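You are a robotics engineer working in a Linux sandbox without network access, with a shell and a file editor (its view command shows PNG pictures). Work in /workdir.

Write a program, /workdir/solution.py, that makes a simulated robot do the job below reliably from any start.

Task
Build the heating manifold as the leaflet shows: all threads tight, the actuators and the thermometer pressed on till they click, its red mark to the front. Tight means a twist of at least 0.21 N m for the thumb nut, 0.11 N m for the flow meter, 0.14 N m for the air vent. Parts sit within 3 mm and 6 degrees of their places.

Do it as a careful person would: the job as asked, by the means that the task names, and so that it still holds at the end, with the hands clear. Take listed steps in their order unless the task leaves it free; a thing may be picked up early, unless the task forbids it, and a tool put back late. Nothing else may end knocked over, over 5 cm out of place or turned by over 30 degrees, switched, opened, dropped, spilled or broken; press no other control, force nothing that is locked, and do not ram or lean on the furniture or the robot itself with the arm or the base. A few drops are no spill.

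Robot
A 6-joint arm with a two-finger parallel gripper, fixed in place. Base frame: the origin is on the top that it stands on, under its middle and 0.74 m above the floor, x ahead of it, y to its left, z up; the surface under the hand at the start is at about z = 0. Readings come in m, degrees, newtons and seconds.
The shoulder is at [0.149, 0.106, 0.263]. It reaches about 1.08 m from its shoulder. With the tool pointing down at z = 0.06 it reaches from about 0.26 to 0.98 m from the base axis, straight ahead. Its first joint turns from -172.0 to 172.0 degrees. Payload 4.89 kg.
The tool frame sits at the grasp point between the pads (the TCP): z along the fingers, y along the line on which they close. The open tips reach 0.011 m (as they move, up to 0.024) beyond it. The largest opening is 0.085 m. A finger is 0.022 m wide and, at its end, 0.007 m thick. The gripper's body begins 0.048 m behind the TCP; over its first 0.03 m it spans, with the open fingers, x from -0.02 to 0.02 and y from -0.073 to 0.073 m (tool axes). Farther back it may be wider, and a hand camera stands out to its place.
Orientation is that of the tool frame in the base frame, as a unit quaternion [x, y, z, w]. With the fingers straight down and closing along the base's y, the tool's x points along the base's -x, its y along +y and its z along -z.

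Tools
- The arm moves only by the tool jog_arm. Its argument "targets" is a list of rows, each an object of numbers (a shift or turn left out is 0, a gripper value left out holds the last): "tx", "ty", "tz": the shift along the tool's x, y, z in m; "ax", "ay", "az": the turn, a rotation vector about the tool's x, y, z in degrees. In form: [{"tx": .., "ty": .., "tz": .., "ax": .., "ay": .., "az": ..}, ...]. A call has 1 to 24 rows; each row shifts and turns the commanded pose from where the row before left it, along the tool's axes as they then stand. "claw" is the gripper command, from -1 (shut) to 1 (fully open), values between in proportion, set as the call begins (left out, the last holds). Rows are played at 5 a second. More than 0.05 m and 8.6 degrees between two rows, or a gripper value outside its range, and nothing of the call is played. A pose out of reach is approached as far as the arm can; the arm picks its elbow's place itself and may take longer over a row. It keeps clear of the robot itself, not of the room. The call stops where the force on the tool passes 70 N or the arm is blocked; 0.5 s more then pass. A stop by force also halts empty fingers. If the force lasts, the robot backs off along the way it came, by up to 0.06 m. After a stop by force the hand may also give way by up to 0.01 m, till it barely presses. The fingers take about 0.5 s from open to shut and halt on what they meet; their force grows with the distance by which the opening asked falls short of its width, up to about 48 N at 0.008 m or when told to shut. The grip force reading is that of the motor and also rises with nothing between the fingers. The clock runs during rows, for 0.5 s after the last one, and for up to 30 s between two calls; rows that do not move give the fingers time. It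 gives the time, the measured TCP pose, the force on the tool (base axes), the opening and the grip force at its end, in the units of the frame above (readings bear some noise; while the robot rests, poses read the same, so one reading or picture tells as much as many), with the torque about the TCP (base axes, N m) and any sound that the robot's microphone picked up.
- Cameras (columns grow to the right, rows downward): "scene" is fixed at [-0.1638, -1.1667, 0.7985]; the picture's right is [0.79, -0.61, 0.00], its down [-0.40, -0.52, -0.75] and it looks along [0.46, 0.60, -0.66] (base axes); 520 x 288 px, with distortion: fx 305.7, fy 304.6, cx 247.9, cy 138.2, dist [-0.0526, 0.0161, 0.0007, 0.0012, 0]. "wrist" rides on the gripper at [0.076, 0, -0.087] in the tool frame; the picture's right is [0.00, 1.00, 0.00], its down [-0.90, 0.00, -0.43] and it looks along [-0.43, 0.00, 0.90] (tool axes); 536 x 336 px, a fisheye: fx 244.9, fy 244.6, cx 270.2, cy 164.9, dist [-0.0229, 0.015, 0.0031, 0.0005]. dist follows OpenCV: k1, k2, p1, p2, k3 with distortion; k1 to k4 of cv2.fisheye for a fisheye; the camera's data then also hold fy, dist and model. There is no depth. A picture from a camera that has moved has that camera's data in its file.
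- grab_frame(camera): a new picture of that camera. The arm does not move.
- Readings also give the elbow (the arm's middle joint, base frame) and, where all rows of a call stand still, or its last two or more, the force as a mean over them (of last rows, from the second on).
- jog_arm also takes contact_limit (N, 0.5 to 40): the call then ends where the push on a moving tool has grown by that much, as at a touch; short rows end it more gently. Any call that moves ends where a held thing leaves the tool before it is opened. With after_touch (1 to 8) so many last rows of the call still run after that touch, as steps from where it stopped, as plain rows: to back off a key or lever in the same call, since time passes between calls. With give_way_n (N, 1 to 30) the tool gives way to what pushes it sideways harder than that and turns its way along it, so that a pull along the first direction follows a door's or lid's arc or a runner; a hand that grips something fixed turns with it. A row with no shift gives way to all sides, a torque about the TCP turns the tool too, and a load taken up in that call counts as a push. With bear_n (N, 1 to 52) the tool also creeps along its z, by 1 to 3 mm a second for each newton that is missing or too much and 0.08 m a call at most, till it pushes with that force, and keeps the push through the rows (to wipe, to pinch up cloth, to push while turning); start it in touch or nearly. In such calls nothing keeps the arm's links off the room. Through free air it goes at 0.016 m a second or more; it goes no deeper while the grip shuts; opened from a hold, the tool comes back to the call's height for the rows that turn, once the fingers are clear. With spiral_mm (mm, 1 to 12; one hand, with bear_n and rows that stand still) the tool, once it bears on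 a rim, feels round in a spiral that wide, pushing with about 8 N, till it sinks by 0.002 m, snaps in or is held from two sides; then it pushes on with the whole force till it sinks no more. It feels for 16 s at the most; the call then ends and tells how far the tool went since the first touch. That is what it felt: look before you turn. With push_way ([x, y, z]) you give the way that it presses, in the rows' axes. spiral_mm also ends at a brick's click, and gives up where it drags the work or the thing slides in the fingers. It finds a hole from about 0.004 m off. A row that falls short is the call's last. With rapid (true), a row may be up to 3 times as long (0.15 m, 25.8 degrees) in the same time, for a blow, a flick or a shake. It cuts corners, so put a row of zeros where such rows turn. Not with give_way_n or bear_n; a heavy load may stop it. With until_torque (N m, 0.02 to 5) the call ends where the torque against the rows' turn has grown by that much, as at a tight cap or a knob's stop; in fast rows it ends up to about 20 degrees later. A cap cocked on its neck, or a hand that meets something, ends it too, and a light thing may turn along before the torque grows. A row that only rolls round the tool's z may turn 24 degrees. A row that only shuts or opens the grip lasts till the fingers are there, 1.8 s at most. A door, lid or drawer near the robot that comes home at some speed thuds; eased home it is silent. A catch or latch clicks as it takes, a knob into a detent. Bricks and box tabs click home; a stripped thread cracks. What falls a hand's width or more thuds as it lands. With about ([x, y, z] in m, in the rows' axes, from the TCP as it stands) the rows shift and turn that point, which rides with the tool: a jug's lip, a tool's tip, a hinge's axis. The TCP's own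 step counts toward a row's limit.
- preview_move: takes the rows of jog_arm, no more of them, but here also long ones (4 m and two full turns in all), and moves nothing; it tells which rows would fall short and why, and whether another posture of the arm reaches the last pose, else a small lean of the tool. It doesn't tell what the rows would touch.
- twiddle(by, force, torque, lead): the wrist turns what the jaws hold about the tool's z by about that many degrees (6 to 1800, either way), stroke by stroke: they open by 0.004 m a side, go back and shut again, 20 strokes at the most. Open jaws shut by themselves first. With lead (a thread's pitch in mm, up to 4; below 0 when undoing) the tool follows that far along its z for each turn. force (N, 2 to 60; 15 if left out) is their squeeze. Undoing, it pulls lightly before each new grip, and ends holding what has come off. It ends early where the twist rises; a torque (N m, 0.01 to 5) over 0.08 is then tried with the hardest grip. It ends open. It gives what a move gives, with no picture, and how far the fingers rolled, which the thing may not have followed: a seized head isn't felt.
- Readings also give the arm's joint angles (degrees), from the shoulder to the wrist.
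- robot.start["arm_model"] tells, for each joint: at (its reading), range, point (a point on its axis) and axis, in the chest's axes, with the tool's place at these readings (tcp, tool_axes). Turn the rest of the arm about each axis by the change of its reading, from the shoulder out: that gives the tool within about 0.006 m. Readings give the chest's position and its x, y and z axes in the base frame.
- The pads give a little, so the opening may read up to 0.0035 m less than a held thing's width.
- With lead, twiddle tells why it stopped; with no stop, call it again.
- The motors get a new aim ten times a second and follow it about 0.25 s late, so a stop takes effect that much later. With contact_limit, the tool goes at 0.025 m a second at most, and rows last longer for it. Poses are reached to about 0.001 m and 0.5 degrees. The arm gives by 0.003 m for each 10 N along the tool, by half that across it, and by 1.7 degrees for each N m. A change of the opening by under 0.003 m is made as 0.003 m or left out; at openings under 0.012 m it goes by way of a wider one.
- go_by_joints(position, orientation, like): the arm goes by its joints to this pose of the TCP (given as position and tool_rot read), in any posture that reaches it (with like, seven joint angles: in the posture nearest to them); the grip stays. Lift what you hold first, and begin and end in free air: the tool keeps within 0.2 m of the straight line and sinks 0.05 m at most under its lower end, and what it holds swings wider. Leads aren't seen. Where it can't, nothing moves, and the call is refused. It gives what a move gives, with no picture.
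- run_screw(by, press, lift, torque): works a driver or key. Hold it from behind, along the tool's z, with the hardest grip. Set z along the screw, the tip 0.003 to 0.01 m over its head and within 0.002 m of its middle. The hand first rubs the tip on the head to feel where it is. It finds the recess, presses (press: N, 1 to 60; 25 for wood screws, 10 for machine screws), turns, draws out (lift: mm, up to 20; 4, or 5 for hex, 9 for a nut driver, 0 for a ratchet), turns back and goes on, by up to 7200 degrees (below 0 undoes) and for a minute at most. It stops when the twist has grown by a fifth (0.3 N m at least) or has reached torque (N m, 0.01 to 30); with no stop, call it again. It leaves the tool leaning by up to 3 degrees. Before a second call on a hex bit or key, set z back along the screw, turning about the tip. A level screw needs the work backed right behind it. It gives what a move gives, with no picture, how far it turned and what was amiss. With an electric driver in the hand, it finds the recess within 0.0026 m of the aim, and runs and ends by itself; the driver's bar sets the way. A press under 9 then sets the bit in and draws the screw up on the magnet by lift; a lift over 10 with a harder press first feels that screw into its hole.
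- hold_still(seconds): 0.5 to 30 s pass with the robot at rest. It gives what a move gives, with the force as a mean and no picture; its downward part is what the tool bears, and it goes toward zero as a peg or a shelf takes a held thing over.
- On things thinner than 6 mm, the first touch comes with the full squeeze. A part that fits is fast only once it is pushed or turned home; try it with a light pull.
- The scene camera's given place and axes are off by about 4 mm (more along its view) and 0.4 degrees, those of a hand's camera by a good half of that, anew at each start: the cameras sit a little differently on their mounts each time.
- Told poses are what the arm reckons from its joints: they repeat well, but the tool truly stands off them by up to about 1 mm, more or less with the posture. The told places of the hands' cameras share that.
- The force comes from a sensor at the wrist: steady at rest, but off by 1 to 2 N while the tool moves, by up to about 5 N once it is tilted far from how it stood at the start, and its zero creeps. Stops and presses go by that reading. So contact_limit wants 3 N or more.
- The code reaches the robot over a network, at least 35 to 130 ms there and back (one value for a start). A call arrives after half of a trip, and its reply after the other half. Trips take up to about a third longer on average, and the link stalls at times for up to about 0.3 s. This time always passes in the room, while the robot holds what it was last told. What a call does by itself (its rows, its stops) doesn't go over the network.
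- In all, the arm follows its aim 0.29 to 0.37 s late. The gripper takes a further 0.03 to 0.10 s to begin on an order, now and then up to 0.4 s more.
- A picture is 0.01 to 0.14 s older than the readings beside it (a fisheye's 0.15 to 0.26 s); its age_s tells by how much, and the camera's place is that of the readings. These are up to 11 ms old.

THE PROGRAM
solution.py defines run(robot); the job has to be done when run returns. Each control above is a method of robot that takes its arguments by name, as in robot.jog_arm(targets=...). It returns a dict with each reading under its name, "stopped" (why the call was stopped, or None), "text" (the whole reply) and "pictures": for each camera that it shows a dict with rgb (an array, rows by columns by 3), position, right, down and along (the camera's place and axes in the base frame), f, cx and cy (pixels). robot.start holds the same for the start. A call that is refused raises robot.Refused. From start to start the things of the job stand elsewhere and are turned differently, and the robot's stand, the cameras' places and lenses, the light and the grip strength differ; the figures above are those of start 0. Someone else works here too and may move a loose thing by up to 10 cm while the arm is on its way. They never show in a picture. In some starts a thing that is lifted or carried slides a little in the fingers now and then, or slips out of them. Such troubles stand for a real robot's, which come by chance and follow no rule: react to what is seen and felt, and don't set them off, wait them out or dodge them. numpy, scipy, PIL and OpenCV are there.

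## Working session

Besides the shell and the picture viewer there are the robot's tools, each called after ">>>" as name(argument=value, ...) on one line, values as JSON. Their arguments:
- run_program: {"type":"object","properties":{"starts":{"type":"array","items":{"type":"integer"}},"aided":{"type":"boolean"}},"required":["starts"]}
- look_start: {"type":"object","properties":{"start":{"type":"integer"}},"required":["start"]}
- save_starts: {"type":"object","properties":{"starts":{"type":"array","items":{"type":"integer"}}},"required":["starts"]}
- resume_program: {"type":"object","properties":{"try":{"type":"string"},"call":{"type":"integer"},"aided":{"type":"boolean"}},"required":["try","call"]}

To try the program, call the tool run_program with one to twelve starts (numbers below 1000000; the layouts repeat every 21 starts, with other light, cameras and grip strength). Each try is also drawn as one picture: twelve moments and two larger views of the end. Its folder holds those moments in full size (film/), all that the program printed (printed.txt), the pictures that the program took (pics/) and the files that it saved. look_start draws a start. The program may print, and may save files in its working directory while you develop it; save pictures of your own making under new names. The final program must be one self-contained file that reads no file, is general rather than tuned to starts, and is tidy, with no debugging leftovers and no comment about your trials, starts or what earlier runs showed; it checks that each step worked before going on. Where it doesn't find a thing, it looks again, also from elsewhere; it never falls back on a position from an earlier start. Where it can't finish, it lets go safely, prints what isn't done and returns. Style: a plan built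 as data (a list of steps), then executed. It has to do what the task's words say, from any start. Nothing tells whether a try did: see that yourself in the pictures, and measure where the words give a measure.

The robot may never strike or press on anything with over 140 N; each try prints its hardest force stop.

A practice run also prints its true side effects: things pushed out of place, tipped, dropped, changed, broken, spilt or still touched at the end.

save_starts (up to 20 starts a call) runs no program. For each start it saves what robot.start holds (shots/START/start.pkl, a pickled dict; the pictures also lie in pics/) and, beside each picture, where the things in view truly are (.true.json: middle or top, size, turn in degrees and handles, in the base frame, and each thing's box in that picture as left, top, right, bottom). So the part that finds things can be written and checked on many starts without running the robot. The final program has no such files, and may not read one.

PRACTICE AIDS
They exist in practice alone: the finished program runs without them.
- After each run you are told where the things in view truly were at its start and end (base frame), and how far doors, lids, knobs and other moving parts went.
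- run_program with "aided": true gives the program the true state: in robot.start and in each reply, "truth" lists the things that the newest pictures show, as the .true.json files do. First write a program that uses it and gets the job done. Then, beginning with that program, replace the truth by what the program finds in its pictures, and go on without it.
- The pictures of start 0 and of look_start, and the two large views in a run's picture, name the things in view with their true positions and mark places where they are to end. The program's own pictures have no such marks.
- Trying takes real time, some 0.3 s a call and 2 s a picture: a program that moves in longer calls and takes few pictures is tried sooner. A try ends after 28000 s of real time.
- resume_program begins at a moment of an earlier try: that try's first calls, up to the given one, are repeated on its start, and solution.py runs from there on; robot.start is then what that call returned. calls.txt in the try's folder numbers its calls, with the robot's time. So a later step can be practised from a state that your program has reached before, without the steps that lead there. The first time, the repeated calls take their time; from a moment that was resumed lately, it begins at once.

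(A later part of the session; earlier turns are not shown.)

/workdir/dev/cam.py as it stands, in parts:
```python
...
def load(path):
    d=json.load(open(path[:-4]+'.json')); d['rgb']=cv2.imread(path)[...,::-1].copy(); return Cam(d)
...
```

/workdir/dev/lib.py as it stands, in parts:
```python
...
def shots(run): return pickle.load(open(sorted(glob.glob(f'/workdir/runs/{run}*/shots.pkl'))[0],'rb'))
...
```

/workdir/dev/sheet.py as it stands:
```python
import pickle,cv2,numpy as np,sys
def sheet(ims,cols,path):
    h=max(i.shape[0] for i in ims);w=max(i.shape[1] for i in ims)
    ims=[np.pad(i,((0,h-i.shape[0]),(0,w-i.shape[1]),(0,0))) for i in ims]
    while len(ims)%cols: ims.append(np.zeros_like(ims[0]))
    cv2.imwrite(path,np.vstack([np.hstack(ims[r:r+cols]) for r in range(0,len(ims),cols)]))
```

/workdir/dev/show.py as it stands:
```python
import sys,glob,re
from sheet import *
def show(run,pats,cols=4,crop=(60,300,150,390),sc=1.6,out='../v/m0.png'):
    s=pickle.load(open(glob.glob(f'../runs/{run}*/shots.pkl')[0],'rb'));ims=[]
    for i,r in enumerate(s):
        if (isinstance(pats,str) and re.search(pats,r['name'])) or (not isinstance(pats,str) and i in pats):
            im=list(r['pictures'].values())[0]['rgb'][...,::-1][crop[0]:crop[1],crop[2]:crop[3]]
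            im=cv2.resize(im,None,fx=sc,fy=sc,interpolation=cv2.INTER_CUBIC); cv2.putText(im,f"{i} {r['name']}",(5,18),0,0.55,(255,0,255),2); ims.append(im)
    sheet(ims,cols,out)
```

```bash
cd /workdir; grep -n -i 'heard\|^down\|meter 0\|valve actuator \[0.27' runs/009*/printed.txt | cut -c1-170; cd dev; python3 -c "
from show import *
s=pickle.load(open(glob.glob('../runs/009*/shots.pkl')[0],'rb'));print([(i,r['name']) for i,r in enumerate(s)])
show('009','thermo|adapter ring (pre|held)|act on|act in|^act$|valve actuator (held|over)')"
```

```text
2:down [ 440.4 -714.3   54.3] yaw -90 F [0.6, -1.4, -0.5] M [0.19, 0.08, 0.02] w 55.6 0.1 t 404.9 | 
9:bear [ 365.5 -445.9  119.9] yaw -90 F [-2.15, 4.35, 22.39] M [0.2, 0.14, 0.01] w 39.9 47.7 t 419.2 | heard: snap
12:down [ 190.3 -779.    36.4] yaw -90 F [0.5, -0.9, -0.9] M [0.12, 0.06, 0.02] w 58.8 0.0 t 431.8 | 
21:down [ 213.7 -907.3   60. ] yaw -90 F [0.4, -1.3, -0.1] M [0.18, 0.04, 0.01] w 58.8 0.1 t 455.5 | 
26:   TRUE valve actuator [0.275, -0.595, 0.108] -12.0 0 [0.083, 0.134]
30:bear [ 274.9 -595.   129.4] yaw -90 F [-0.4, 6.68, 26.63] M [0.41, 0.12, 0.01] w 42.0 48.0 t 471.0 | heard: snap
32:   TRUE valve actuator [0.275, -0.595, 0.107] -12.0 0 [0.081, 0.132]
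40:   TRUE valve actuator [0.275, -0.595, 0.107] -12.0 0 [0.081, 0.132]
42:meter 0.17 [ 365.4 -595.5  127.7] yaw -134 F [0.29, -0.93, -0.45] M [0.13, 0.05, 0.01] w 31.6 0.1 t 492.4 | fingers rolled: 1.0 ; strokes: 2 ; stopped: the twist at th
44:meter 0.22 [ 365.7 -595.5  127.8] yaw -145 F [0.59, -1.24, -0.59] M [0.16, 0.06, 0.0] w 31.6 0.1 t 504.3 | fingers rolled: 1.0 ; strokes: 2 ; stopped: the twist at the
46:meter 0.28 [ 365.7 -595.4  128. ] yaw -152 F [0.62, -1.33, -0.92] M [0.2, 0.05, -0.01] w 31.6 0.0 t 515.7 | fingers rolled: 1.0 ; strokes: 2 ; stopped: the twist at th
48:meter 0.35 [ 366.1 -595.5  128.1] yaw -168 F [0.39, -1.27, -0.75] M [0.17, 0.03, 0.0] w 31.6 0.0 t 527.5 | fingers rolled: 6.0 ; strokes: 2 ; stopped: the twist at the
50:meter 0.45 [ 366.2 -596.   128.2] yaw 166 F [0.35, -1.25, -1.17] M [0.16, 0.04, 0.0] w 31.6 0.2 t 540.7 | fingers rolled: 18.0 ; strokes: 2 ; stopped: the twist at the
53:down [ 293.5 -585.   135.8] yaw 104 F [2.4, -1.3, 1.6] M [0.19, 0.08, -0.02] w 56.4 0.0 t 548.4 | stops so far: 1, the hardest at 82 N ; stopped in row 1: touch
[(0, 'vent 2'), (1, 'thermometer pre'), (2, 'thermometer held'), (3, 'thermometer over'), (4, 'thermo on'), (5, 'thermo in'), (6, 'thermometer left'), (7, 'adapter ring pre'), (8, 'adapter ring held'), (9, 'adapter ring over'), (10, 'adapter on'), (11, 'adapter ring left'), (12, 'valve actuator pre'), (13, 'valve actuator held'), (14, 'valve actuator over'), (15, 'act on'), (16, 'act in'), (17, 'valve actuator left'), (18, 'act'), (19, 't'), (20, 't'), (21, 't'), (22, 't'), (23, 't'), (24, 'lock ring pre'), (25, 'lock ring held'), (26, 'lock ring over'), (27, 'lock on'), (28, 'lock ring left'), (29, 'lock')]
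```

View /workdir/v/m0.png

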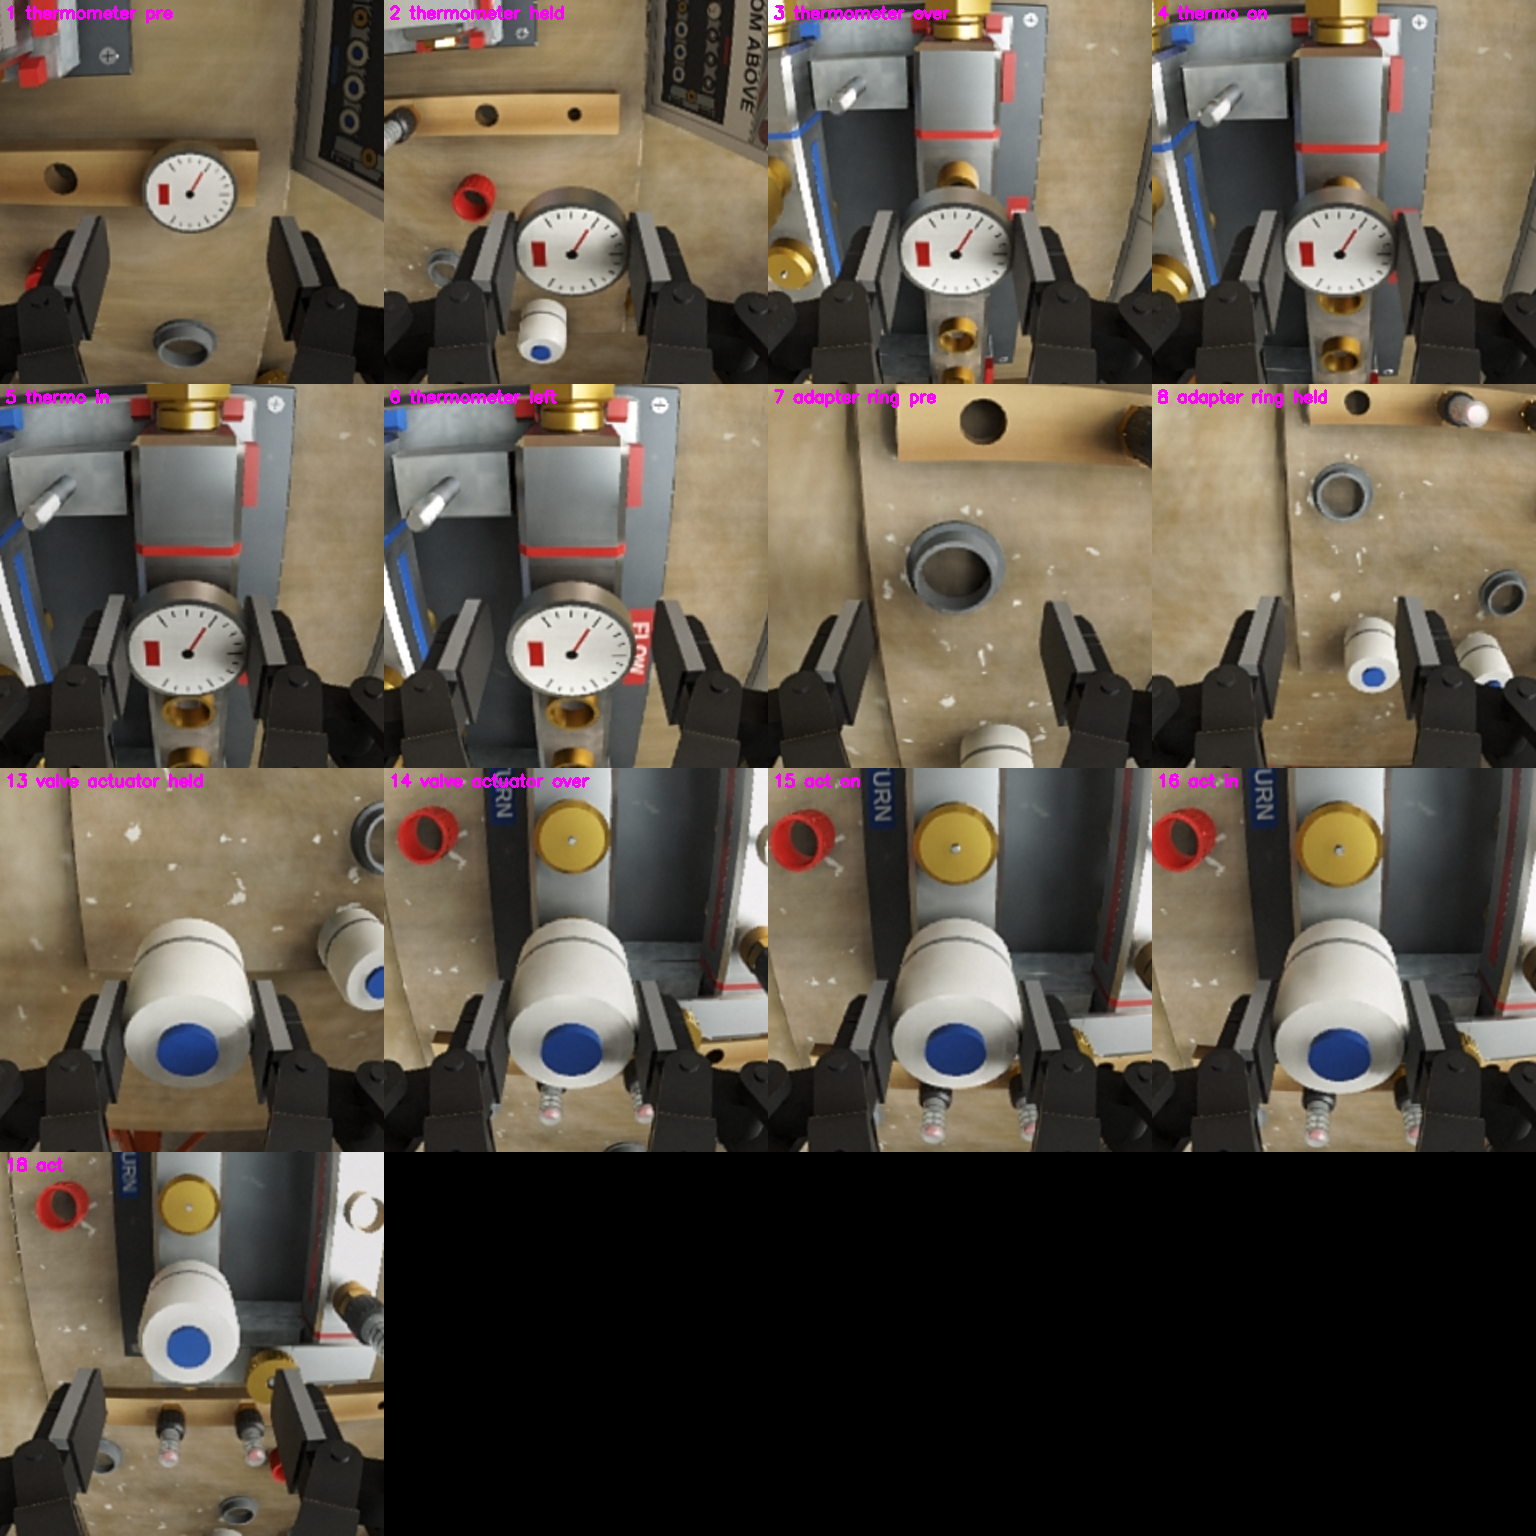

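```bash
cd /workdir; ls -la . src dev runs; cat src/00_head.py src/10_geometry.py src/20_models.py
```

```text
.:
total 44
drwxr-xr-x  9 agent agent 4096 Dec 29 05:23 .
drwxr-xr-x 22 root  root  4096 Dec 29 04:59 ..
drwxr-xr-x  2 agent agent 4096 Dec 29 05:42 dev
drwxr-xr-x  2 agent agent 4096 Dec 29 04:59 pics
drwxr-xr-x 10 agent agent 4096 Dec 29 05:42 runs
drwxr-xr-x 22 agent agent 4096 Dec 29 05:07 shots
-rw-r--r--  1 agent agent 5238 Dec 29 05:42 solution.py
drwxr-xr-x  2 agent agent 4096 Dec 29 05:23 src
drwxr-xr-x  3 agent agent 4096 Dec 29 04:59 start0
drwxr-xr-x  2 agent agent 4096 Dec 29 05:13 v

dev:
total 9048
drwxr-xr-x 2 agent agent    4096 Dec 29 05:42 .
drwxr-xr-x 9 agent agent    4096 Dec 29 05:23 ..
-rw-r--r-- 1 agent agent    2493 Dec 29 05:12 ba.py
-rw-r--r-- 1 agent agent    3625 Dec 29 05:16 base.py
-rw-r--r-- 1 agent agent    1629 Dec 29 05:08 cam.py
-rw-r--r-- 1 agent agent 9191832 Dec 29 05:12 cams004.pkl
-rw-r--r-- 1 agent agent     497 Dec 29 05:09 e1.py
-rw-r--r-- 1 agent agent    1362 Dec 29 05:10 e2.py
-rw-r--r-- 1 agent agent    1814 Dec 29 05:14 e3.py
-rw-r--r-- 1 agent agent     891 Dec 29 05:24 e4.py
-rw-r--r-- 1 agent agent    1541 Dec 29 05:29 e5.py
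-rw-r--r-- 1 agent agent    1613 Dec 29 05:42 e6.py
-rw-r--r-- 1 agent agent    2430 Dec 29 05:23 fit1.py
-rw-r--r-- 1 agent agent     704 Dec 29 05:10 leaf.py
-rw-r--r-- 1 agent agent    3312 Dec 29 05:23 lib.py
-rw-r--r-- 1 agent agent    1118 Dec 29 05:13 meas.py
-rw-r--r-- 1 agent agent     352 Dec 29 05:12 sheet.py
-rw-r--r-- 1 agent agent     608 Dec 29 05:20 show.py

runs:
total 40
drwxr-xr-x 10 agent agent 4096 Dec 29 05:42 .
drwxr-xr-x  9 agent agent 4096 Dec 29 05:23 ..
drwxr-xr-x  3 agent agent 4096 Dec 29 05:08 002_start1
drwxr-xr-x  4 agent agent 4096 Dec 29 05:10 003_start0
drwxr-xr-x  4 agent agent 4096 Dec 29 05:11 004_start0
drwxr-xr-x  4 agent agent 4096 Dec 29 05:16 005_start0
drwxr-xr-x  4 agent agent 4096 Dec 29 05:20 006_start0
drwxr-xr-x  4 agent agent 4096 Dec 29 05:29 007_start0
drwxr-xr-x  4 agent agent 4096 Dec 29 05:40 008_start0
drwxr-xr-x  4 agent agent 4096 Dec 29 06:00 009_start0

src:
total 32
drwxr-xr-x 2 agent agent 4096 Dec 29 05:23 .
drwxr-xr-x 9 agent agent 4096 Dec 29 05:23 ..
-rw-r--r-- 1 agent agent  174 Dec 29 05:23 00_head.py
-rw-r--r-- 1 agent agent 7760 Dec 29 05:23 10_geometry.py
-rw-r--r-- 1 agent agent  920 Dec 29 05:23 20_models.py
-rw-r--r-- 1 agent agent 7663 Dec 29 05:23 30_vision.py
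"""Builds the heating manifold as its leaflet shows."""
import copy
import itertools
import math

import cv2
import numpy as np
from scipy.spatial.transform import Rotation

# ---------------------------------------------------------------- geometry
# Lengths are in mm and angles in degrees. A pose is a 4 x 4 matrix.

X, Y, Z = np.eye(3)


def unit(v):
    return v / np.maximum(np.linalg.norm(v, axis=-1, keepdims=True), 1e-9)


def wrap(angle):
    return (angle + 180.0) % 360.0 - 180.0


def turn(vector):
    """Rotation matrix of a rotation vector."""
    return cv2.Rodrigues(np.radians(np.asarray(vector, float)))[0]


def turn_of(R):
    return Rotation.from_matrix(R).as_rotvec(degrees=True)


def angle_between(a, b):
    return math.degrees(math.acos(np.clip(unit(a) @ unit(b), -1, 1)))


def swing(a, b):
    """The least rotation that takes direction a to direction b."""
    axis = np.cross(a, b)
    if np.linalg.norm(axis) < 1e-9:
        axis = np.cross(a, X if abs(unit(a)[0]) < 0.9 else Y)
    return turn(unit(axis) * angle_between(a, b))


def heading(v):
    return math.degrees(math.atan2(v[1], v[0]))


def pose(p=(0, 0, 0), R=None):
    T = np.eye(4)
    T[:3, 3] = p
    if R is not None:
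        T[:3, :3] = R
    return T


def flat(x, y, z, yaw=0.0):
    return pose((x, y, z), turn(Z * yaw))


def inverse(T):
    return pose(-T[:3, :3].T @ T[:3, 3], T[:3, :3].T)


def apply(T, points):
    return np.asarray(points, float) @ T[:3, :3].T + T[:3, 3]


def shifted(T, shift):
    return pose(T[:3, 3] + shift, T[:3, :3])


def nudged(T, step):
    """T after a shift and a turn about its own origin, both in the outer frame's axes."""
    return pose(T[:3, 3] + step[:3], turn(step[3:6]) @ T[:3, :3])


def spread(a, b, gap):
    """Evenly spaced values strictly between a and b."""
    n = max(1, round(abs(b - a) / gap))
    return a + (np.arange(n) + 0.5) * (b - a) / n


def slab(origin, rays, low, high):
    """Where rays enter and leave the layer low..high of one coordinate."""
    rays = np.where(np.abs(rays) < 1e-9, 1e-9, rays)
    a, b = (low - origin) / rays, (high - origin) / rays
    return np.minimum(a, b), np.maximum(a, b)


class Block:
    """A box. With drawn=False it hides and blocks things but lends no edges to a fit."""

    def __init__(self, xs, ys, zs, paint=None, drawn=True, at=None):
        self.low = np.array([min(xs), min(ys), min(zs)], float)
        self.high = np.array([max(xs), max(ys), max(zs)], float)
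        self.paint, self.drawn = paint, drawn
        self.at = np.eye(4) if at is None else at

    def distance(self, points):
        out = np.maximum(self.low - points, points - self.high)
        return np.linalg.norm(np.maximum(out, 0), axis=-1) + np.minimum(out.max(-1), 0)

    def entry(self, eye, rays, shrink):
        shrink = np.minimum(shrink, (self.high - self.low) / 2)
        near, far = slab(eye, rays, self.low + shrink, self.high - shrink)
        near, far = near.max(-1), far.min(-1)
        return np.where((near < far) & (far > 0), near, np.inf)

    def edges(self, eye, gap):
        points, tangents = [], []
        for k in range(3):
            if self.high[k] - self.low[k] < 2:
                continue
            along = spread(self.low[k] + 0.7, self.high[k] - 0.7, gap)
            i, j = (k + 1) % 3, (k + 2) % 3
            for a in {self.low[i], self.high[i]}:
                for b in {self.low[j], self.high[j]}:
                    line = np.empty((len(along), 3))
                    line[:, k], line[:, i], line[:, j] = along, a, b
                    points.append(line)
                    tangents.append(np.tile(np.eye(3)[k], (len(along), 1)))
        return np.vstack(points), np.vstack(tangents)

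    def skin(self, gap):
        ticks = [np.linspace(a, b, max(2, math.ceil((b - a) / gap) + 1)) for a, b in zip(self.low, self.high)]
        grid = np.stack(np.meshgrid(*ticks), -1).reshape(-1, 3)
        return grid[self.distance(grid) > -1e-6]


class Round:
    """A cylinder or tube along z. rims tells which of its two ends show as edges."""

    def __init__(self, radius, zs, paint=None, bore=0.0, rims=(True, True), drawn=True, at=None):
        self.radius, self.bore, self.zs = radius, bore, zs
        self.low, self.high = np.array([-radius, -radius, zs[0]]), np.array([radius, radius, zs[1]])
        self.paint, self.rims, self.drawn = paint, rims, drawn
        self.at = np.eye(4) if at is None else at

    def distance(self, points):
        side = np.hypot(points[..., 0], points[..., 1]) - self.radius
        end = np.maximum(self.zs[0] - points[..., 2], points[..., 2] - self.zs[1])
        return np.hypot(np.maximum(side, 0), np.maximum(end, 0)) + np.minimum(np.maximum(side, end), 0)

    def entry(self, eye, rays, shrink):
        a = rays[:, 0] ** 2 + rays[:, 1] ** 2 + 1e-12
        middle = -(rays[:, :2] @ eye[:2]) / a
        miss = eye[:2] @ eye[:2] - a * middle ** 2
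        near, far = slab(eye[2], rays[:, 2], self.zs[0] + shrink, self.zs[1] - shrink)
        half = np.sqrt(np.maximum((self.radius - shrink) ** 2 - miss, 0) / a)
        near, far = np.maximum(near, middle - half), np.minimum(far, middle + half)
        if self.bore:
            half = np.sqrt(np.maximum((self.bore + shrink) ** 2 - miss, 0) / a)
            near = np.where(np.abs(near - middle) < half, middle + half, near)
        return np.where((near < far) & (far > 0), near, np.inf)

    def edges(self, eye, gap):
        points, tangents = [np.empty((0, 3))], [np.empty((0, 3))]
        for z, shows in zip(self.zs, self.rims):
            for radius in (self.radius, self.bore):
                if shows and radius:
                    a = spread(0, 2 * np.pi, min(gap / radius, 0.4))
                    points.append(np.c_[radius * np.cos(a), radius * np.sin(a), np.full(len(a), z)])
                    tangents.append(np.c_[-np.sin(a), np.cos(a), 0 * a])
        off = math.hypot(eye[0], eye[1])
        if off > self.radius + 1 and self.zs[1] - self.zs[0] > 2.5:
            zs = spread(*self.zs, gap)
            for side in (-1, 1):
                a = math.atan2(eye[1], eye[0]) + side * math.acos(self.radius / off)
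                points.append(np.c_[np.tile([self.radius * math.cos(a), self.radius * math.sin(a)], (len(zs), 1)), zs])
                tangents.append(np.tile(Z, (len(zs), 1)))
        return np.vstack(points), np.vstack(tangents)

    def skin(self, gap):
        a = spread(0, 2 * np.pi, min(gap / self.radius, 0.5))
        zs = np.linspace(*self.zs, max(2, math.ceil((self.zs[1] - self.zs[0]) / gap) + 1))
        return np.vstack([np.c_[self.radius * np.cos(a), self.radius * np.sin(a), np.full(len(a), z)] for z in zs])


def placed(solids, T, drawn=True):
    """Copies of the solids, carried along by T."""
    out = [copy.copy(solid) for solid in solids]
    for solid in out:
        solid.at, solid.drawn = T @ solid.at, solid.drawn and drawn
    return out


def skin_of(solids, gap):
    return np.vstack([apply(solid.at, solid.skin(gap)) for solid in solids])


def first_hit(solids, eye, rays, shrink=0.0):
    """For each ray, how far off the first solid is and its index (-1 for none)."""
    depth, index = np.full(len(rays), np.inf), np.full(len(rays), -1)
    for k, solid in enumerate(solids):
        R = solid.at[:3, :3]
        t = solid.entry((eye - solid.at[:3, 3]) @ R, rays @ R, shrink)
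        index[t < depth] = k
        depth = np.minimum(depth, t)
    return depth, index


def clearance(points, solids, enough=30.0):
    """The least distance from the points to the solids, up to enough."""
    low, high = points.min(0), points.max(0)
    middle, size = (low + high) / 2, np.linalg.norm(high - low) / 2
    for solid in solids:
        R, p = solid.at[:3, :3], solid.at[:3, 3]
        if solid.distance((middle - p) @ R) - size < enough:
            enough = min(enough, solid.distance((points - p) @ R).min())
    return enough
def tip_reach(opening):
    """How far the finger tips reach beyond the TCP."""
    return math.sqrt(57.5 ** 2 - (opening / 2 - 5.5) ** 2) - 32.7


def hand_solids(opening, with_camera=True):
    """The hand in the tool frame."""
    y, tip = opening / 2, tip_reach(opening)
    solids = [Block((-20, 20), (-38, 38), (-80, -48))]
    for s in (-1, 1):
        solids += [Block((-11, 11), (s * y, s * (y + 7.5)), (tip - 38, tip)),
                   Block((-8, 8), (s * y, s * (y + 14)), (tip - 38, tip - 17)),
                   Block((-19, 19), (s * y, s * (y + 16)), (-50, tip - 38)),
                   Block((-14, 14), (s * y, s * (y + 32)), (tip - 60, tip - 42)),
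                   Block((-19, 19), (s * 20, s * max(66, y + 32)), (-92, tip - 58))]
    if with_camera:
        solids += [Round(40, (-290, -78)), Block((62, 100), (-20, 20), (-120, -80)), Block((-58, -35), (-22, 22), (-128, -82))]
    return solids
```

```bash
cd /workdir; cat src/30_vision.py dev/lib.py dev/base.py dev/fit1.py
```

```text
# ---------------------------------------------------------------- seeing

class View:
    """A picture with its camera. mount corrects the camera's told place, in the camera's axes."""

    def __init__(self, picture, mount=None, tool=None, opening=None):
        self.rgb = picture["rgb"]
        u, _, v = np.linalg.svd(np.array([picture["right"], picture["down"], picture["along"]], float).T)
        self.told = pose(np.array(picture["position"]) * 1000, u @ v)
        self.focal = np.array([picture["f"], picture.get("fy", picture["f"])], float)
        self.centre = np.array([picture["cx"], picture["cy"]], float)
        self.lens = np.array(picture.get("dist", np.zeros(5)), float)
        self.fisheye = picture.get("model") == "fisheye"
        self.tool = tool
        self.remount(np.eye(4) if mount is None else mount)
        colour = self.rgb.astype(np.float32)
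        light = colour @ np.float32([0.3, 0.55, 0.15])
        self.tones = np.dstack([light, 1.2 * (colour[..., 0] - light), colour[..., 2] - light])
        self.usable = self._usable(opening)

    def remount(self, mount):
        self.T = self.told @ mount
        self.eye = self.T[:3, 3]

    def _usable(self, opening):
        """Pixels that show the room, not the lens's rim or the hand."""
        mask = np.zeros(self.rgb.shape[:2], np.uint8)
        mask[3:-3, 3:-3] = 1
        if self.fisheye:
            v, u = np.indices(mask.shape)
            mask[np.hypot(u - self.centre[0], v - self.centre[1]) > 1.04 * self.focal[0]] = 0
        if opening is not None:
            hand = np.zeros_like(mask)
            for solid in hand_solids(opening, with_camera=False):
                corners = self.project(apply(self.tool @ solid.at, solid.skin(12)))
                cv2.fillConvexPoly(hand, cv2.convexHull(np.round(corners).astype(np.int32)), 1)
            mask[cv2.dilate(hand, np.ones((5, 5), np.uint8)) > 0] = 0
        return mask

    def project(self, points, T=None):
        T = self.T if T is None else T
        x, y, z = np.moveaxis((points - T[:3, 3]) @ T[:3, :3], -1, 0)
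        k = self.lens
        if self.fisheye:
            r = np.hypot(x, y) + 1e-9
            a = np.minimum(np.arctan2(r, z), 1.5)
            a2 = a * a
            scale = a * (1 + a2 * (k[0] + a2 * (k[1] + a2 * (k[2] + a2 * k[3])))) / r
            u, v = x * scale, y * scale
        else:
            x, y = np.clip(x / np.maximum(z, 1), -2, 2), np.clip(y / np.maximum(z, 1), -2, 2)
            r2 = x * x + y * y
            scale = 1 + r2 * (k[0] + r2 * (k[1] + r2 * k[4]))
            u = x * scale + 2 * k[2] * x * y + k[3] * (r2 + 2 * x * x)
            v = y * scale + 2 * k[3] * x * y + k[2] * (r2 + 2 * y * y)
        return np.stack([u, v], -1) * self.focal + self.centre

    def rays(self, pixels):
        plain = ((np.asarray(pixels, float) - self.centre) / self.focal).reshape(-1, 1, 2)
        undo = cv2.fisheye.undistortPoints if self.fisheye else cv2.undistortPoints
        plain = undo(plain, np.eye(3), self.lens).reshape(-1, 2)
        return unit(np.c_[plain, np.ones(len(plain))]) @ self.T[:3, :3].T

    def at_height(self, pixels, z):
        rays = self.rays(pixels)
        return self.eye + rays * (z - self.eye[2]) / rays[:, 2:]

    def sample(self, image, pixels):
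        """The image's values at an array of pixel positions (0 outside)."""
        where = np.asarray(pixels, np.float32).reshape(-1, 2)
        count = len(where)
        where = np.vstack([where, np.zeros((-count % 512 or 512, 2), np.float32)]).reshape(-1, 512, 2)
        values = cv2.remap(image, where, None, cv2.INTER_LINEAR)
        return values.reshape(-1, *image.shape[2:])[:count].reshape(*np.shape(pixels)[:-1], *image.shape[2:])

    def shows(self, points):
        return self.sample(self.usable, self.project(points)) > 0


class Outline:
    """The edges of a model that one view should show, and how strong the picture's edges are near them."""
    STEP = 0.5

    def __init__(self, view, solids, T, reach, gap, cover=()):
        self.view = view
        eye = apply(inverse(T), view.eye)
        points, tangents = [], []
        for solid in solids:
            if solid.drawn:
                p, t = solid.edges(apply(inverse(solid.at), eye), gap)
                points.append(apply(solid.at, p))
                tangents.append(t @ solid.at[:3, :3].T)
        points, tangents = np.vstack(points), np.vstack(tangents)
        self.keep = keep = np.flatnonzero(view.shows(apply(T, points)))
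        rays, depth = unit(points[keep] - eye), np.linalg.norm(points[keep] - eye, axis=1)
        seen = first_hit(solids, eye, rays, 0.15)[0] > depth - 0.5
        seen &= first_hit(cover, view.eye, rays @ T[:3, :3].T, -1.0)[0] > depth - 4
        self.keep = keep = keep[seen]
        self.points = points[keep]
        self.pixels = view.project(apply(T, self.points))
        along = unit(view.project(apply(T, self.points + 0.1 * tangents[keep])) - self.pixels)
        self.normals = along[:, ::-1] * (1, -1)
        self.offsets = np.arange(-reach, reach + 0.01, self.STEP)
        across = np.arange(-reach - 0.5, reach + 0.51, self.STEP)
        grid = self.pixels[:, None] + across[:, None] * self.normals[:, None]
        tones = sum(view.sample(view.tones, grid + side * along[:, None]) for side in (-1, 0, 1)) / 3
        self.change = np.linalg.norm(tones[:, 2:] - tones[:, :-2], axis=-1) / (tones[:, 1:-1, 0] + 60)
        self.change *= view.sample(view.usable, grid[:, 1:-1])

    def misses(self, T, camera=None):
        """How far, across the edges, the model at T lies from where this outline was drawn."""
        return np.sum((self.view.project(apply(T, self.points), camera) - self.pixels) * self.normals, -1)

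    def peaks(self):
        """The picture's edges on each normal: their offsets and weights (0 where there is none)."""
        before, here, after = self.change[:, :-2], self.change[:, 1:-1], self.change[:, 2:]
        bend = np.minimum(before - 2 * here + after, -1e-6)
        offsets = self.offsets[1:-1] + self.STEP * np.clip(0.5 * (before - after) / bend, -0.5, 0.5)
        return offsets, (here > before) * (here >= after) * here ** 2 / (here ** 2 + 0.05 ** 2)

    def matches(self, misses, width):
        """The edge that each point is drawn to from where it lies now, and the weight of that match."""
        offsets, weights = self.peaks()
        weights = weights * np.exp(-0.5 * ((offsets - misses[:, None]) / width) ** 2)
        rows, best = np.arange(len(weights)), weights.argmax(1)
        return offsets[rows, best], weights[rows, best]


def solve(outlines, misses_of, sigma, widths, start=None):
    """Finds the parameters that lay the outlines on the pictures' edges.

    misses_of(x) gives each outline's misses; sigma is how far each parameter may be from start."""
    sigma = np.asarray(sigma, float)
    free = np.flatnonzero(sigma)
    start = np.zeros(len(sigma)) if start is None else start
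    x, now = np.zeros(len(sigma)), np.concatenate(misses_of(np.zeros(len(sigma))))
    slopes = np.stack([(np.concatenate(misses_of(np.eye(len(sigma))[k] * 0.05)) - now) / 0.05 for k in free], 1)
    for width in widths:
        misses = misses_of(x)
        found = [outline.matches(m, width) for outline, m in zip(outlines, misses)]
        errors = np.concatenate([f[0] for f in found]) - np.concatenate(misses)
        weights = np.concatenate([f[1] for f in found])
        prior = sigma[free] ** -2.0
        normal = slopes.T @ (weights[:, None] * slopes) + np.diag(prior)
        x[free] += np.linalg.solve(normal, slopes.T @ (weights * errors) - prior * (x - start)[free])
    return x
import glob,pickle,sys,time,os
for _f in sorted(glob.glob('/workdir/src/*.py')): exec(compile(open(_f).read(),_f,'exec'))
from sheet import sheet
def shots(run): return pickle.load(open(sorted(glob.glob(f'/workdir/runs/{run}*/shots.pkl'))[0],'rb'))
def mkview(r,mount=None):
    st=r.get('state'); pic=r['pictures']['wrist']
    if st: return View(pic,mount,pose(np.array(st['position'])*1000,Rotation.from_quat(st['tool_rot']).as_matrix()),st['opening']*1000)
    v=View(pic); cam=pose((76,0,-87),np.array([[0,1,0],[-.9019,0,-.432],[-.432,0,.9019]]).T)
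    return View(pic,mount,v.told@inverse(cam),85)
def draw(view,items,sc=3,crop=None,cover=(),mask=False,gap=1.5,title=None,pad=15):
    im=view.rgb[...,::-1].copy()
    if mask: im[view.usable==0]=im[view.usable==0]//2+np.uint8([80,0,0])
    im=cv2.resize(im,None,fx=sc,fy=sc,interpolation=cv2.INTER_CUBIC); allp=[]
    for solids,T in items:
        o=Outline(view,solids,T,2,gap,cover); w=o.matches(np.zeros(len(o.points)),0.7)[1]; allp.append(o.pixels)
        for p,k in zip(o.pixels,w): cv2.circle(im,tuple(np.round((p+.5)*sc-.5).astype(int)),1,(0,255,0) if k>0.4 else (255,0,255),-1)
    if crop=='auto':
        a=np.vstack(allp) if allp else []
        if len(a)==0: return np.zeros((10,10,3),np.uint8)
        lo=np.maximum(a.min(0)-pad,0).astype(int);hi=(a.max(0)+pad).astype(int); crop=(lo[1],hi[1],lo[0],hi[0])
    if crop: im=im[int(crop[0]*sc):int(crop[1]*sc),int(crop[2]*sc):int(crop[3]*sc)].copy()
    if title: cv2.putText(im,title,(3,14),0,0.5,(0,255,255),1)
    return im
def fitdims(views,model,P,free,sig=2.0,gap=1.5,cams=0.3,rounds=((5,(2.5,2,1.5)),(3,(1.5,1,1)),(2,(0.8,0.7,0.6))),mount=False,verbose=True):
    """model(P)-> solids in base frame"""
    P=dict(P);n=len(free);I=np.eye(4)
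    def pts(solids,v):
        return [apply(s.at,s.edges(apply(inverse(s.at),v.eye),g)[0]) for s,g in solids]
    for reach,widths in rounds:
        S=model(P); outs=[Outline(v,S,I,reach,gap) for v in views]
        # per-parameter displacement of samples, with counts held fixed
        import builtins
        g=globals(); old=g['spread']; disp=[]
        for v,o in zip(views,outs):
            counts=[]
            def rec(a,b,gp):
                r=old(a,b,gp); counts.append(len(r)); return r
            g['spread']=rec; p0=np.vstack(pts([(s,gap) for s in S if s.drawn],v)); d=[]
            for k in free:
                it=iter(counts)
                def rep(a,b,gp):
                    m=next(it); return a+(np.arange(m)+.5)*(b-a)/m
                g['spread']=rep; Q=dict(P);Q[k]+=1e-3
                d.append((np.vstack(pts([(s,gap) for s in model(Q) if s.drawn],v))-p0)[o.keep]/1e-3)
            disp.append(np.array(d).reshape(n,-1,3))
        g['spread']=old
        def cam(v,i,x): return v.T@nudged(I,x[n:n+6])@nudged(I,np.r_[x[n+6+3*i:n+9+3*i],0,0,0])
        def misses(x):
            return [np.sum((v.project(o.points+np.tensordot(x[:n],d,1),cam(v,i,x))-o.pixels)*o.normals,-1) for i,(v,o,d) in enumerate(zip(views,outs,disp))]
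        x=solve(outs,misses,[sig]*n+([2,2,2,.3,.3,.3] if mount else [0]*6)+[cams/5]*3*len(views),widths)
        for k,d in zip(free,x): P[k]+=d
        for i,v in enumerate(views): v.T=cam(v,i,x); v.eye=v.T[:3,3]
    if verbose: print({k:round(float(P[k]),2) for k in free})
    return P
import numpy as np, cv2, pickle, math
from scipy.spatial.transform import Rotation as Rot
def Rz(d): return Rot.from_euler('z',d,degrees=True).as_matrix()
def Ry(d): return Rot.from_euler('y',d,degrees=True).as_matrix()
def Rx(d): return Rot.from_euler('x',d,degrees=True).as_matrix()
DOWN=np.diag([-1.,1,-1])
def down(yaw): return Rz(yaw)@DOWN
CAMP=np.array([0.076,0,-0.087])*1000
def tip(w): return 11.5+math.sqrt(57.5**2-(w/2-5.5)**2)-44
SKIP=('clock','position','tool_rot','force','moment','opening','grip_force','joint angles','elbow','joints allow','chest','mean force')
class Arm:
    def __init__(s,robot):
        s.r=robot; s.note(robot.start); s.shots=[]; s.sync()
    def sync(s): s.cp,s.cR=s.p.copy(),s.R.copy()
    def note(s,r,tag=None):
        s.last=r; s.p=np.array(r['position'])*1000; s.R=Rot.from_quat(r['tool_rot']).as_matrix()
        if tag: print(tag,np.round(s.p,1),'yaw %.0f'%np.degrees(np.arctan2(-s.R[1,0],-s.R[0,0])),'F',r.get('mean force',r['force']),'M',r['moment'],'w %.1f'%(r['opening']*1000),r['grip_force'],'t',r['clock'],'|',' ; '.join(l for l in r['text'].split('\n') if not l.startswith(SKIP)).replace('the force on the tool changed by as much as was asked; the commanded pose now lies on the row\'s line, as far along as the tool got','touch'))
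        return r
    def rows(s,p0,R0,p,R,step=45,turn=8.):
        rv=Rot.from_matrix(R0.T@R).as_rotvec(degrees=True)
        n=max(1,int(math.ceil(max(np.linalg.norm(p-p0)/step,np.linalg.norm(rv)/turn))))
        out=[];Rk=R0;dR=Rot.from_rotvec(rv/n,degrees=True).as_matrix()
        for k in range(n):
            t=Rk.T@(p-p0)/n/1000; out.append(dict(zip(('tx','ty','tz','ax','ay','az'),map(float,[*t,*(rv/n)])))); Rk=Rk@dR
        return out
    def go(s,p,R=None,step=45,turn=8.,tag=None,**kw):
        p=np.array(p,float); R=s.cR if R is None else R
        rows=s.rows(s.cp,s.cR,p,R,step,turn)
        s.cp,s.cR=p,R
        for i in range(0,len(rows),24):
            r=s.r.jog_arm(targets=rows[i:i+24],**kw); s.note(r,tag or (r['stopped'] and 'STOP'))
            if r['stopped']: s.cp=s.p.copy(); break
        return r
    def fine(s,p,R=None):
        R=s.cR if R is None else R
        s.go(p,R); s.note(s.r.jog_arm(targets=[{}]))
        if np.linalg.norm(s.p-p)>0.8 or Rot.from_matrix(s.R.T@R).magnitude()>0.005: s.sync(); s.go(p,R)
    def up(s,z,**kw): return s.go([s.cp[0],s.cp[1],z],**kw)
    def touch(s,z,lim=4,tag='touch'): return s.up(z,contact_limit=lim,tag=tag)
    def claw(s,w,n=3,tag=None):
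        return s.note(s.r.jog_arm(targets=[{}]*n,claw=max(-1,w/42.5-1)),tag)
    def call(s,name,tag,**kw):
        r=s.note(getattr(s.r,name)(**kw),tag); s.sync(); return r
    def snap(s,name='',cam='wrist'):
        r=s.r.grab_frame(camera=cam); r['name']=name; r['state']={k:v for k,v in s.last.items() if k not in('pictures','truth')}; s.shots.append(r); return r
    def save(s): pickle.dump(s.shots,open('shots.pkl','wb'))
    def pick(s,x,y,ztip,w,yaw,name,zs=160,extra=16,squeeze=0):
        s.go([x,y,zs],down(yaw),claw=(w+extra)/42.5-1); s.fine([x,y,ztip+tip(w)+40],down(yaw)); s.snap(name+' pre')
        s.touch(ztip+tip(w),5,'down'); s.claw(squeeze,tag='grip '+name); s.up(zs,tag='lift'); s.snap(name+' held')
    def over(s,x,y,z,yaw,name,zs=160):
        s.go([x,y,zs],down(yaw)); s.fine([x,y,z],down(yaw)); s.note(s.last,'over'); s.snap(name+' over')
    def leave(s,w,name,zs=160):
        s.claw(w,tag='open'); s.snap(name+' left'); s.up(zs); s.sync()
def tell(r,*names):
    for t in r['truth']:
        if t['name'] in names: print('   TRUE',t['name'],t['centre'],t['yaw'],t['tilt'],t['foot_top_z'])
from lib import *
s=shots('004');M=nudged(np.eye(4),np.array([2.0,-1.73,-2.6,-0.1,-0.05,0.03]))
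V=[mkview(s[i],M) for i in (5,6,7,8,9,10,11,12,4,0)]
def model(P):
    S=[Block((-P['px'],P['px']),(-P['py'],P['py']),(12,16))]
    for e in(-1,1):
        S+=[Block((e*P['l0'],e*P['l1']),(-P['ly'],P['ly']),(16,16))]
        S+=[Block((-P['bx'],P['bx']),(e*P['by0'],e*P['by1']),(16,P['bz']))]
        S+=[Block((-P['cx'],P['cx']),(e*P['by0'],e*P['cy1']),(P['bz'],P['cz']))]
        S+=[Round(P['sr'],(P['cz'],P['sz']),at=pose((0,e*P['sy'],0)))]
        for f in(-1,1):
            S+=[Block((f*P['o0'],f*P['o1']),(e*P['by0'],e*P['cy1']),(P['bz'],P['oz']))]
            for a,b in (('e0','e1'),('e2','e3')):
                S+=[Block((f*P[a],f*P[b]),(e*P['ey0'],e*P['ey1']),(P['bz'],P['ez']))]
    return placed(S,flat(P['x'],P['y'],0,P['yaw']))
P=dict(x=320,y=-520,yaw=0,px=95,py=150,l0=77,l1=92,ly=31,bx=72,by0=104,by1=145,bz=42,cx=26,cy1=128,cz=62,sr=4,sz=97,sy=116,o0=64,o1=72,oz=52.5,e0=24,e1=31.5,e2=58.5,e3=66,ey0=137,ey1=145.5,ez=51)
P=fitdims(V,model,P,list(P),mount=True)
P=fitdims(V,model,P,list(P),mount=True)
for v in V[:3]: print(np.round((inverse(v.told)@v.T)[:3,3],2),np.round(turn_of((inverse(v.told)@v.T)[:3,:3]),2))
V=[mkview(s[i],inverse(V[0].told)@V[0].T) for i in (0,1,2,4,5,6)]
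def bars(P):
    out=[]
    for y,kind in ((P['y0'],0),(P['y1'],1)):
        w=P['w'];S=[Block((-w,w),(-P['L'],P['L']),(P['z0'],P['z1']))]
        for e in (-1,1): S+=[Block((-w-.01,w+.01),(e*P['b0'],e*P['b1']),(P['z0'],P['z1']+.01)),Block((e*(w+.02),e*(w+.02)),(-P['sl'],P['sl']),(P['s0'],P['s1']))]
        for k in range(4):
            at=pose((0,P['p0']-k*P['pitch'],0))
            if kind==0 and k==0: S+=[Round(P['wr'],(P['z1'],P['wz']),bore=P['wb'],at=at)]
            elif kind==0: S+=[Round(P['mr'],(P['z1'],P['mz']),bore=P['mb'],at=at)]
            elif k==0: S+=[Round(P['ar'],(P['z1'],P['az']),bore=P['ab'],at=at)]
            else: S+=[Round(P['vr'],(P['z1'],P['vz']),at=at),Round(P['vr2'],(P['vz'],P['vz2']),rims=(0,1),at=at)]
        out+=placed(S,flat(P['x'],y,0,90))
    return out
P=dict(x=326.5,y0=-275,y1=-195,w=18,L=135,z0=36,z1=70,b0=98.7,b1=102,sl=87,s0=49,s1=57,p0=75,pitch=50,wr=9,wz=87,wb=5.5,mr=11,mz=81,mb=8.5,ar=11,az=81,ab=8.5,vr=15,vz=77,vr2=12.5,vz2=80)
for i in range(2): P=fitdims(V,bars,P,list(P))
sheet([draw(V[i],[(bars(P),np.eye(4))],crop=(20,220,140,400)) for i in (0,1,2,3)],2,'../v/m0.png')
```

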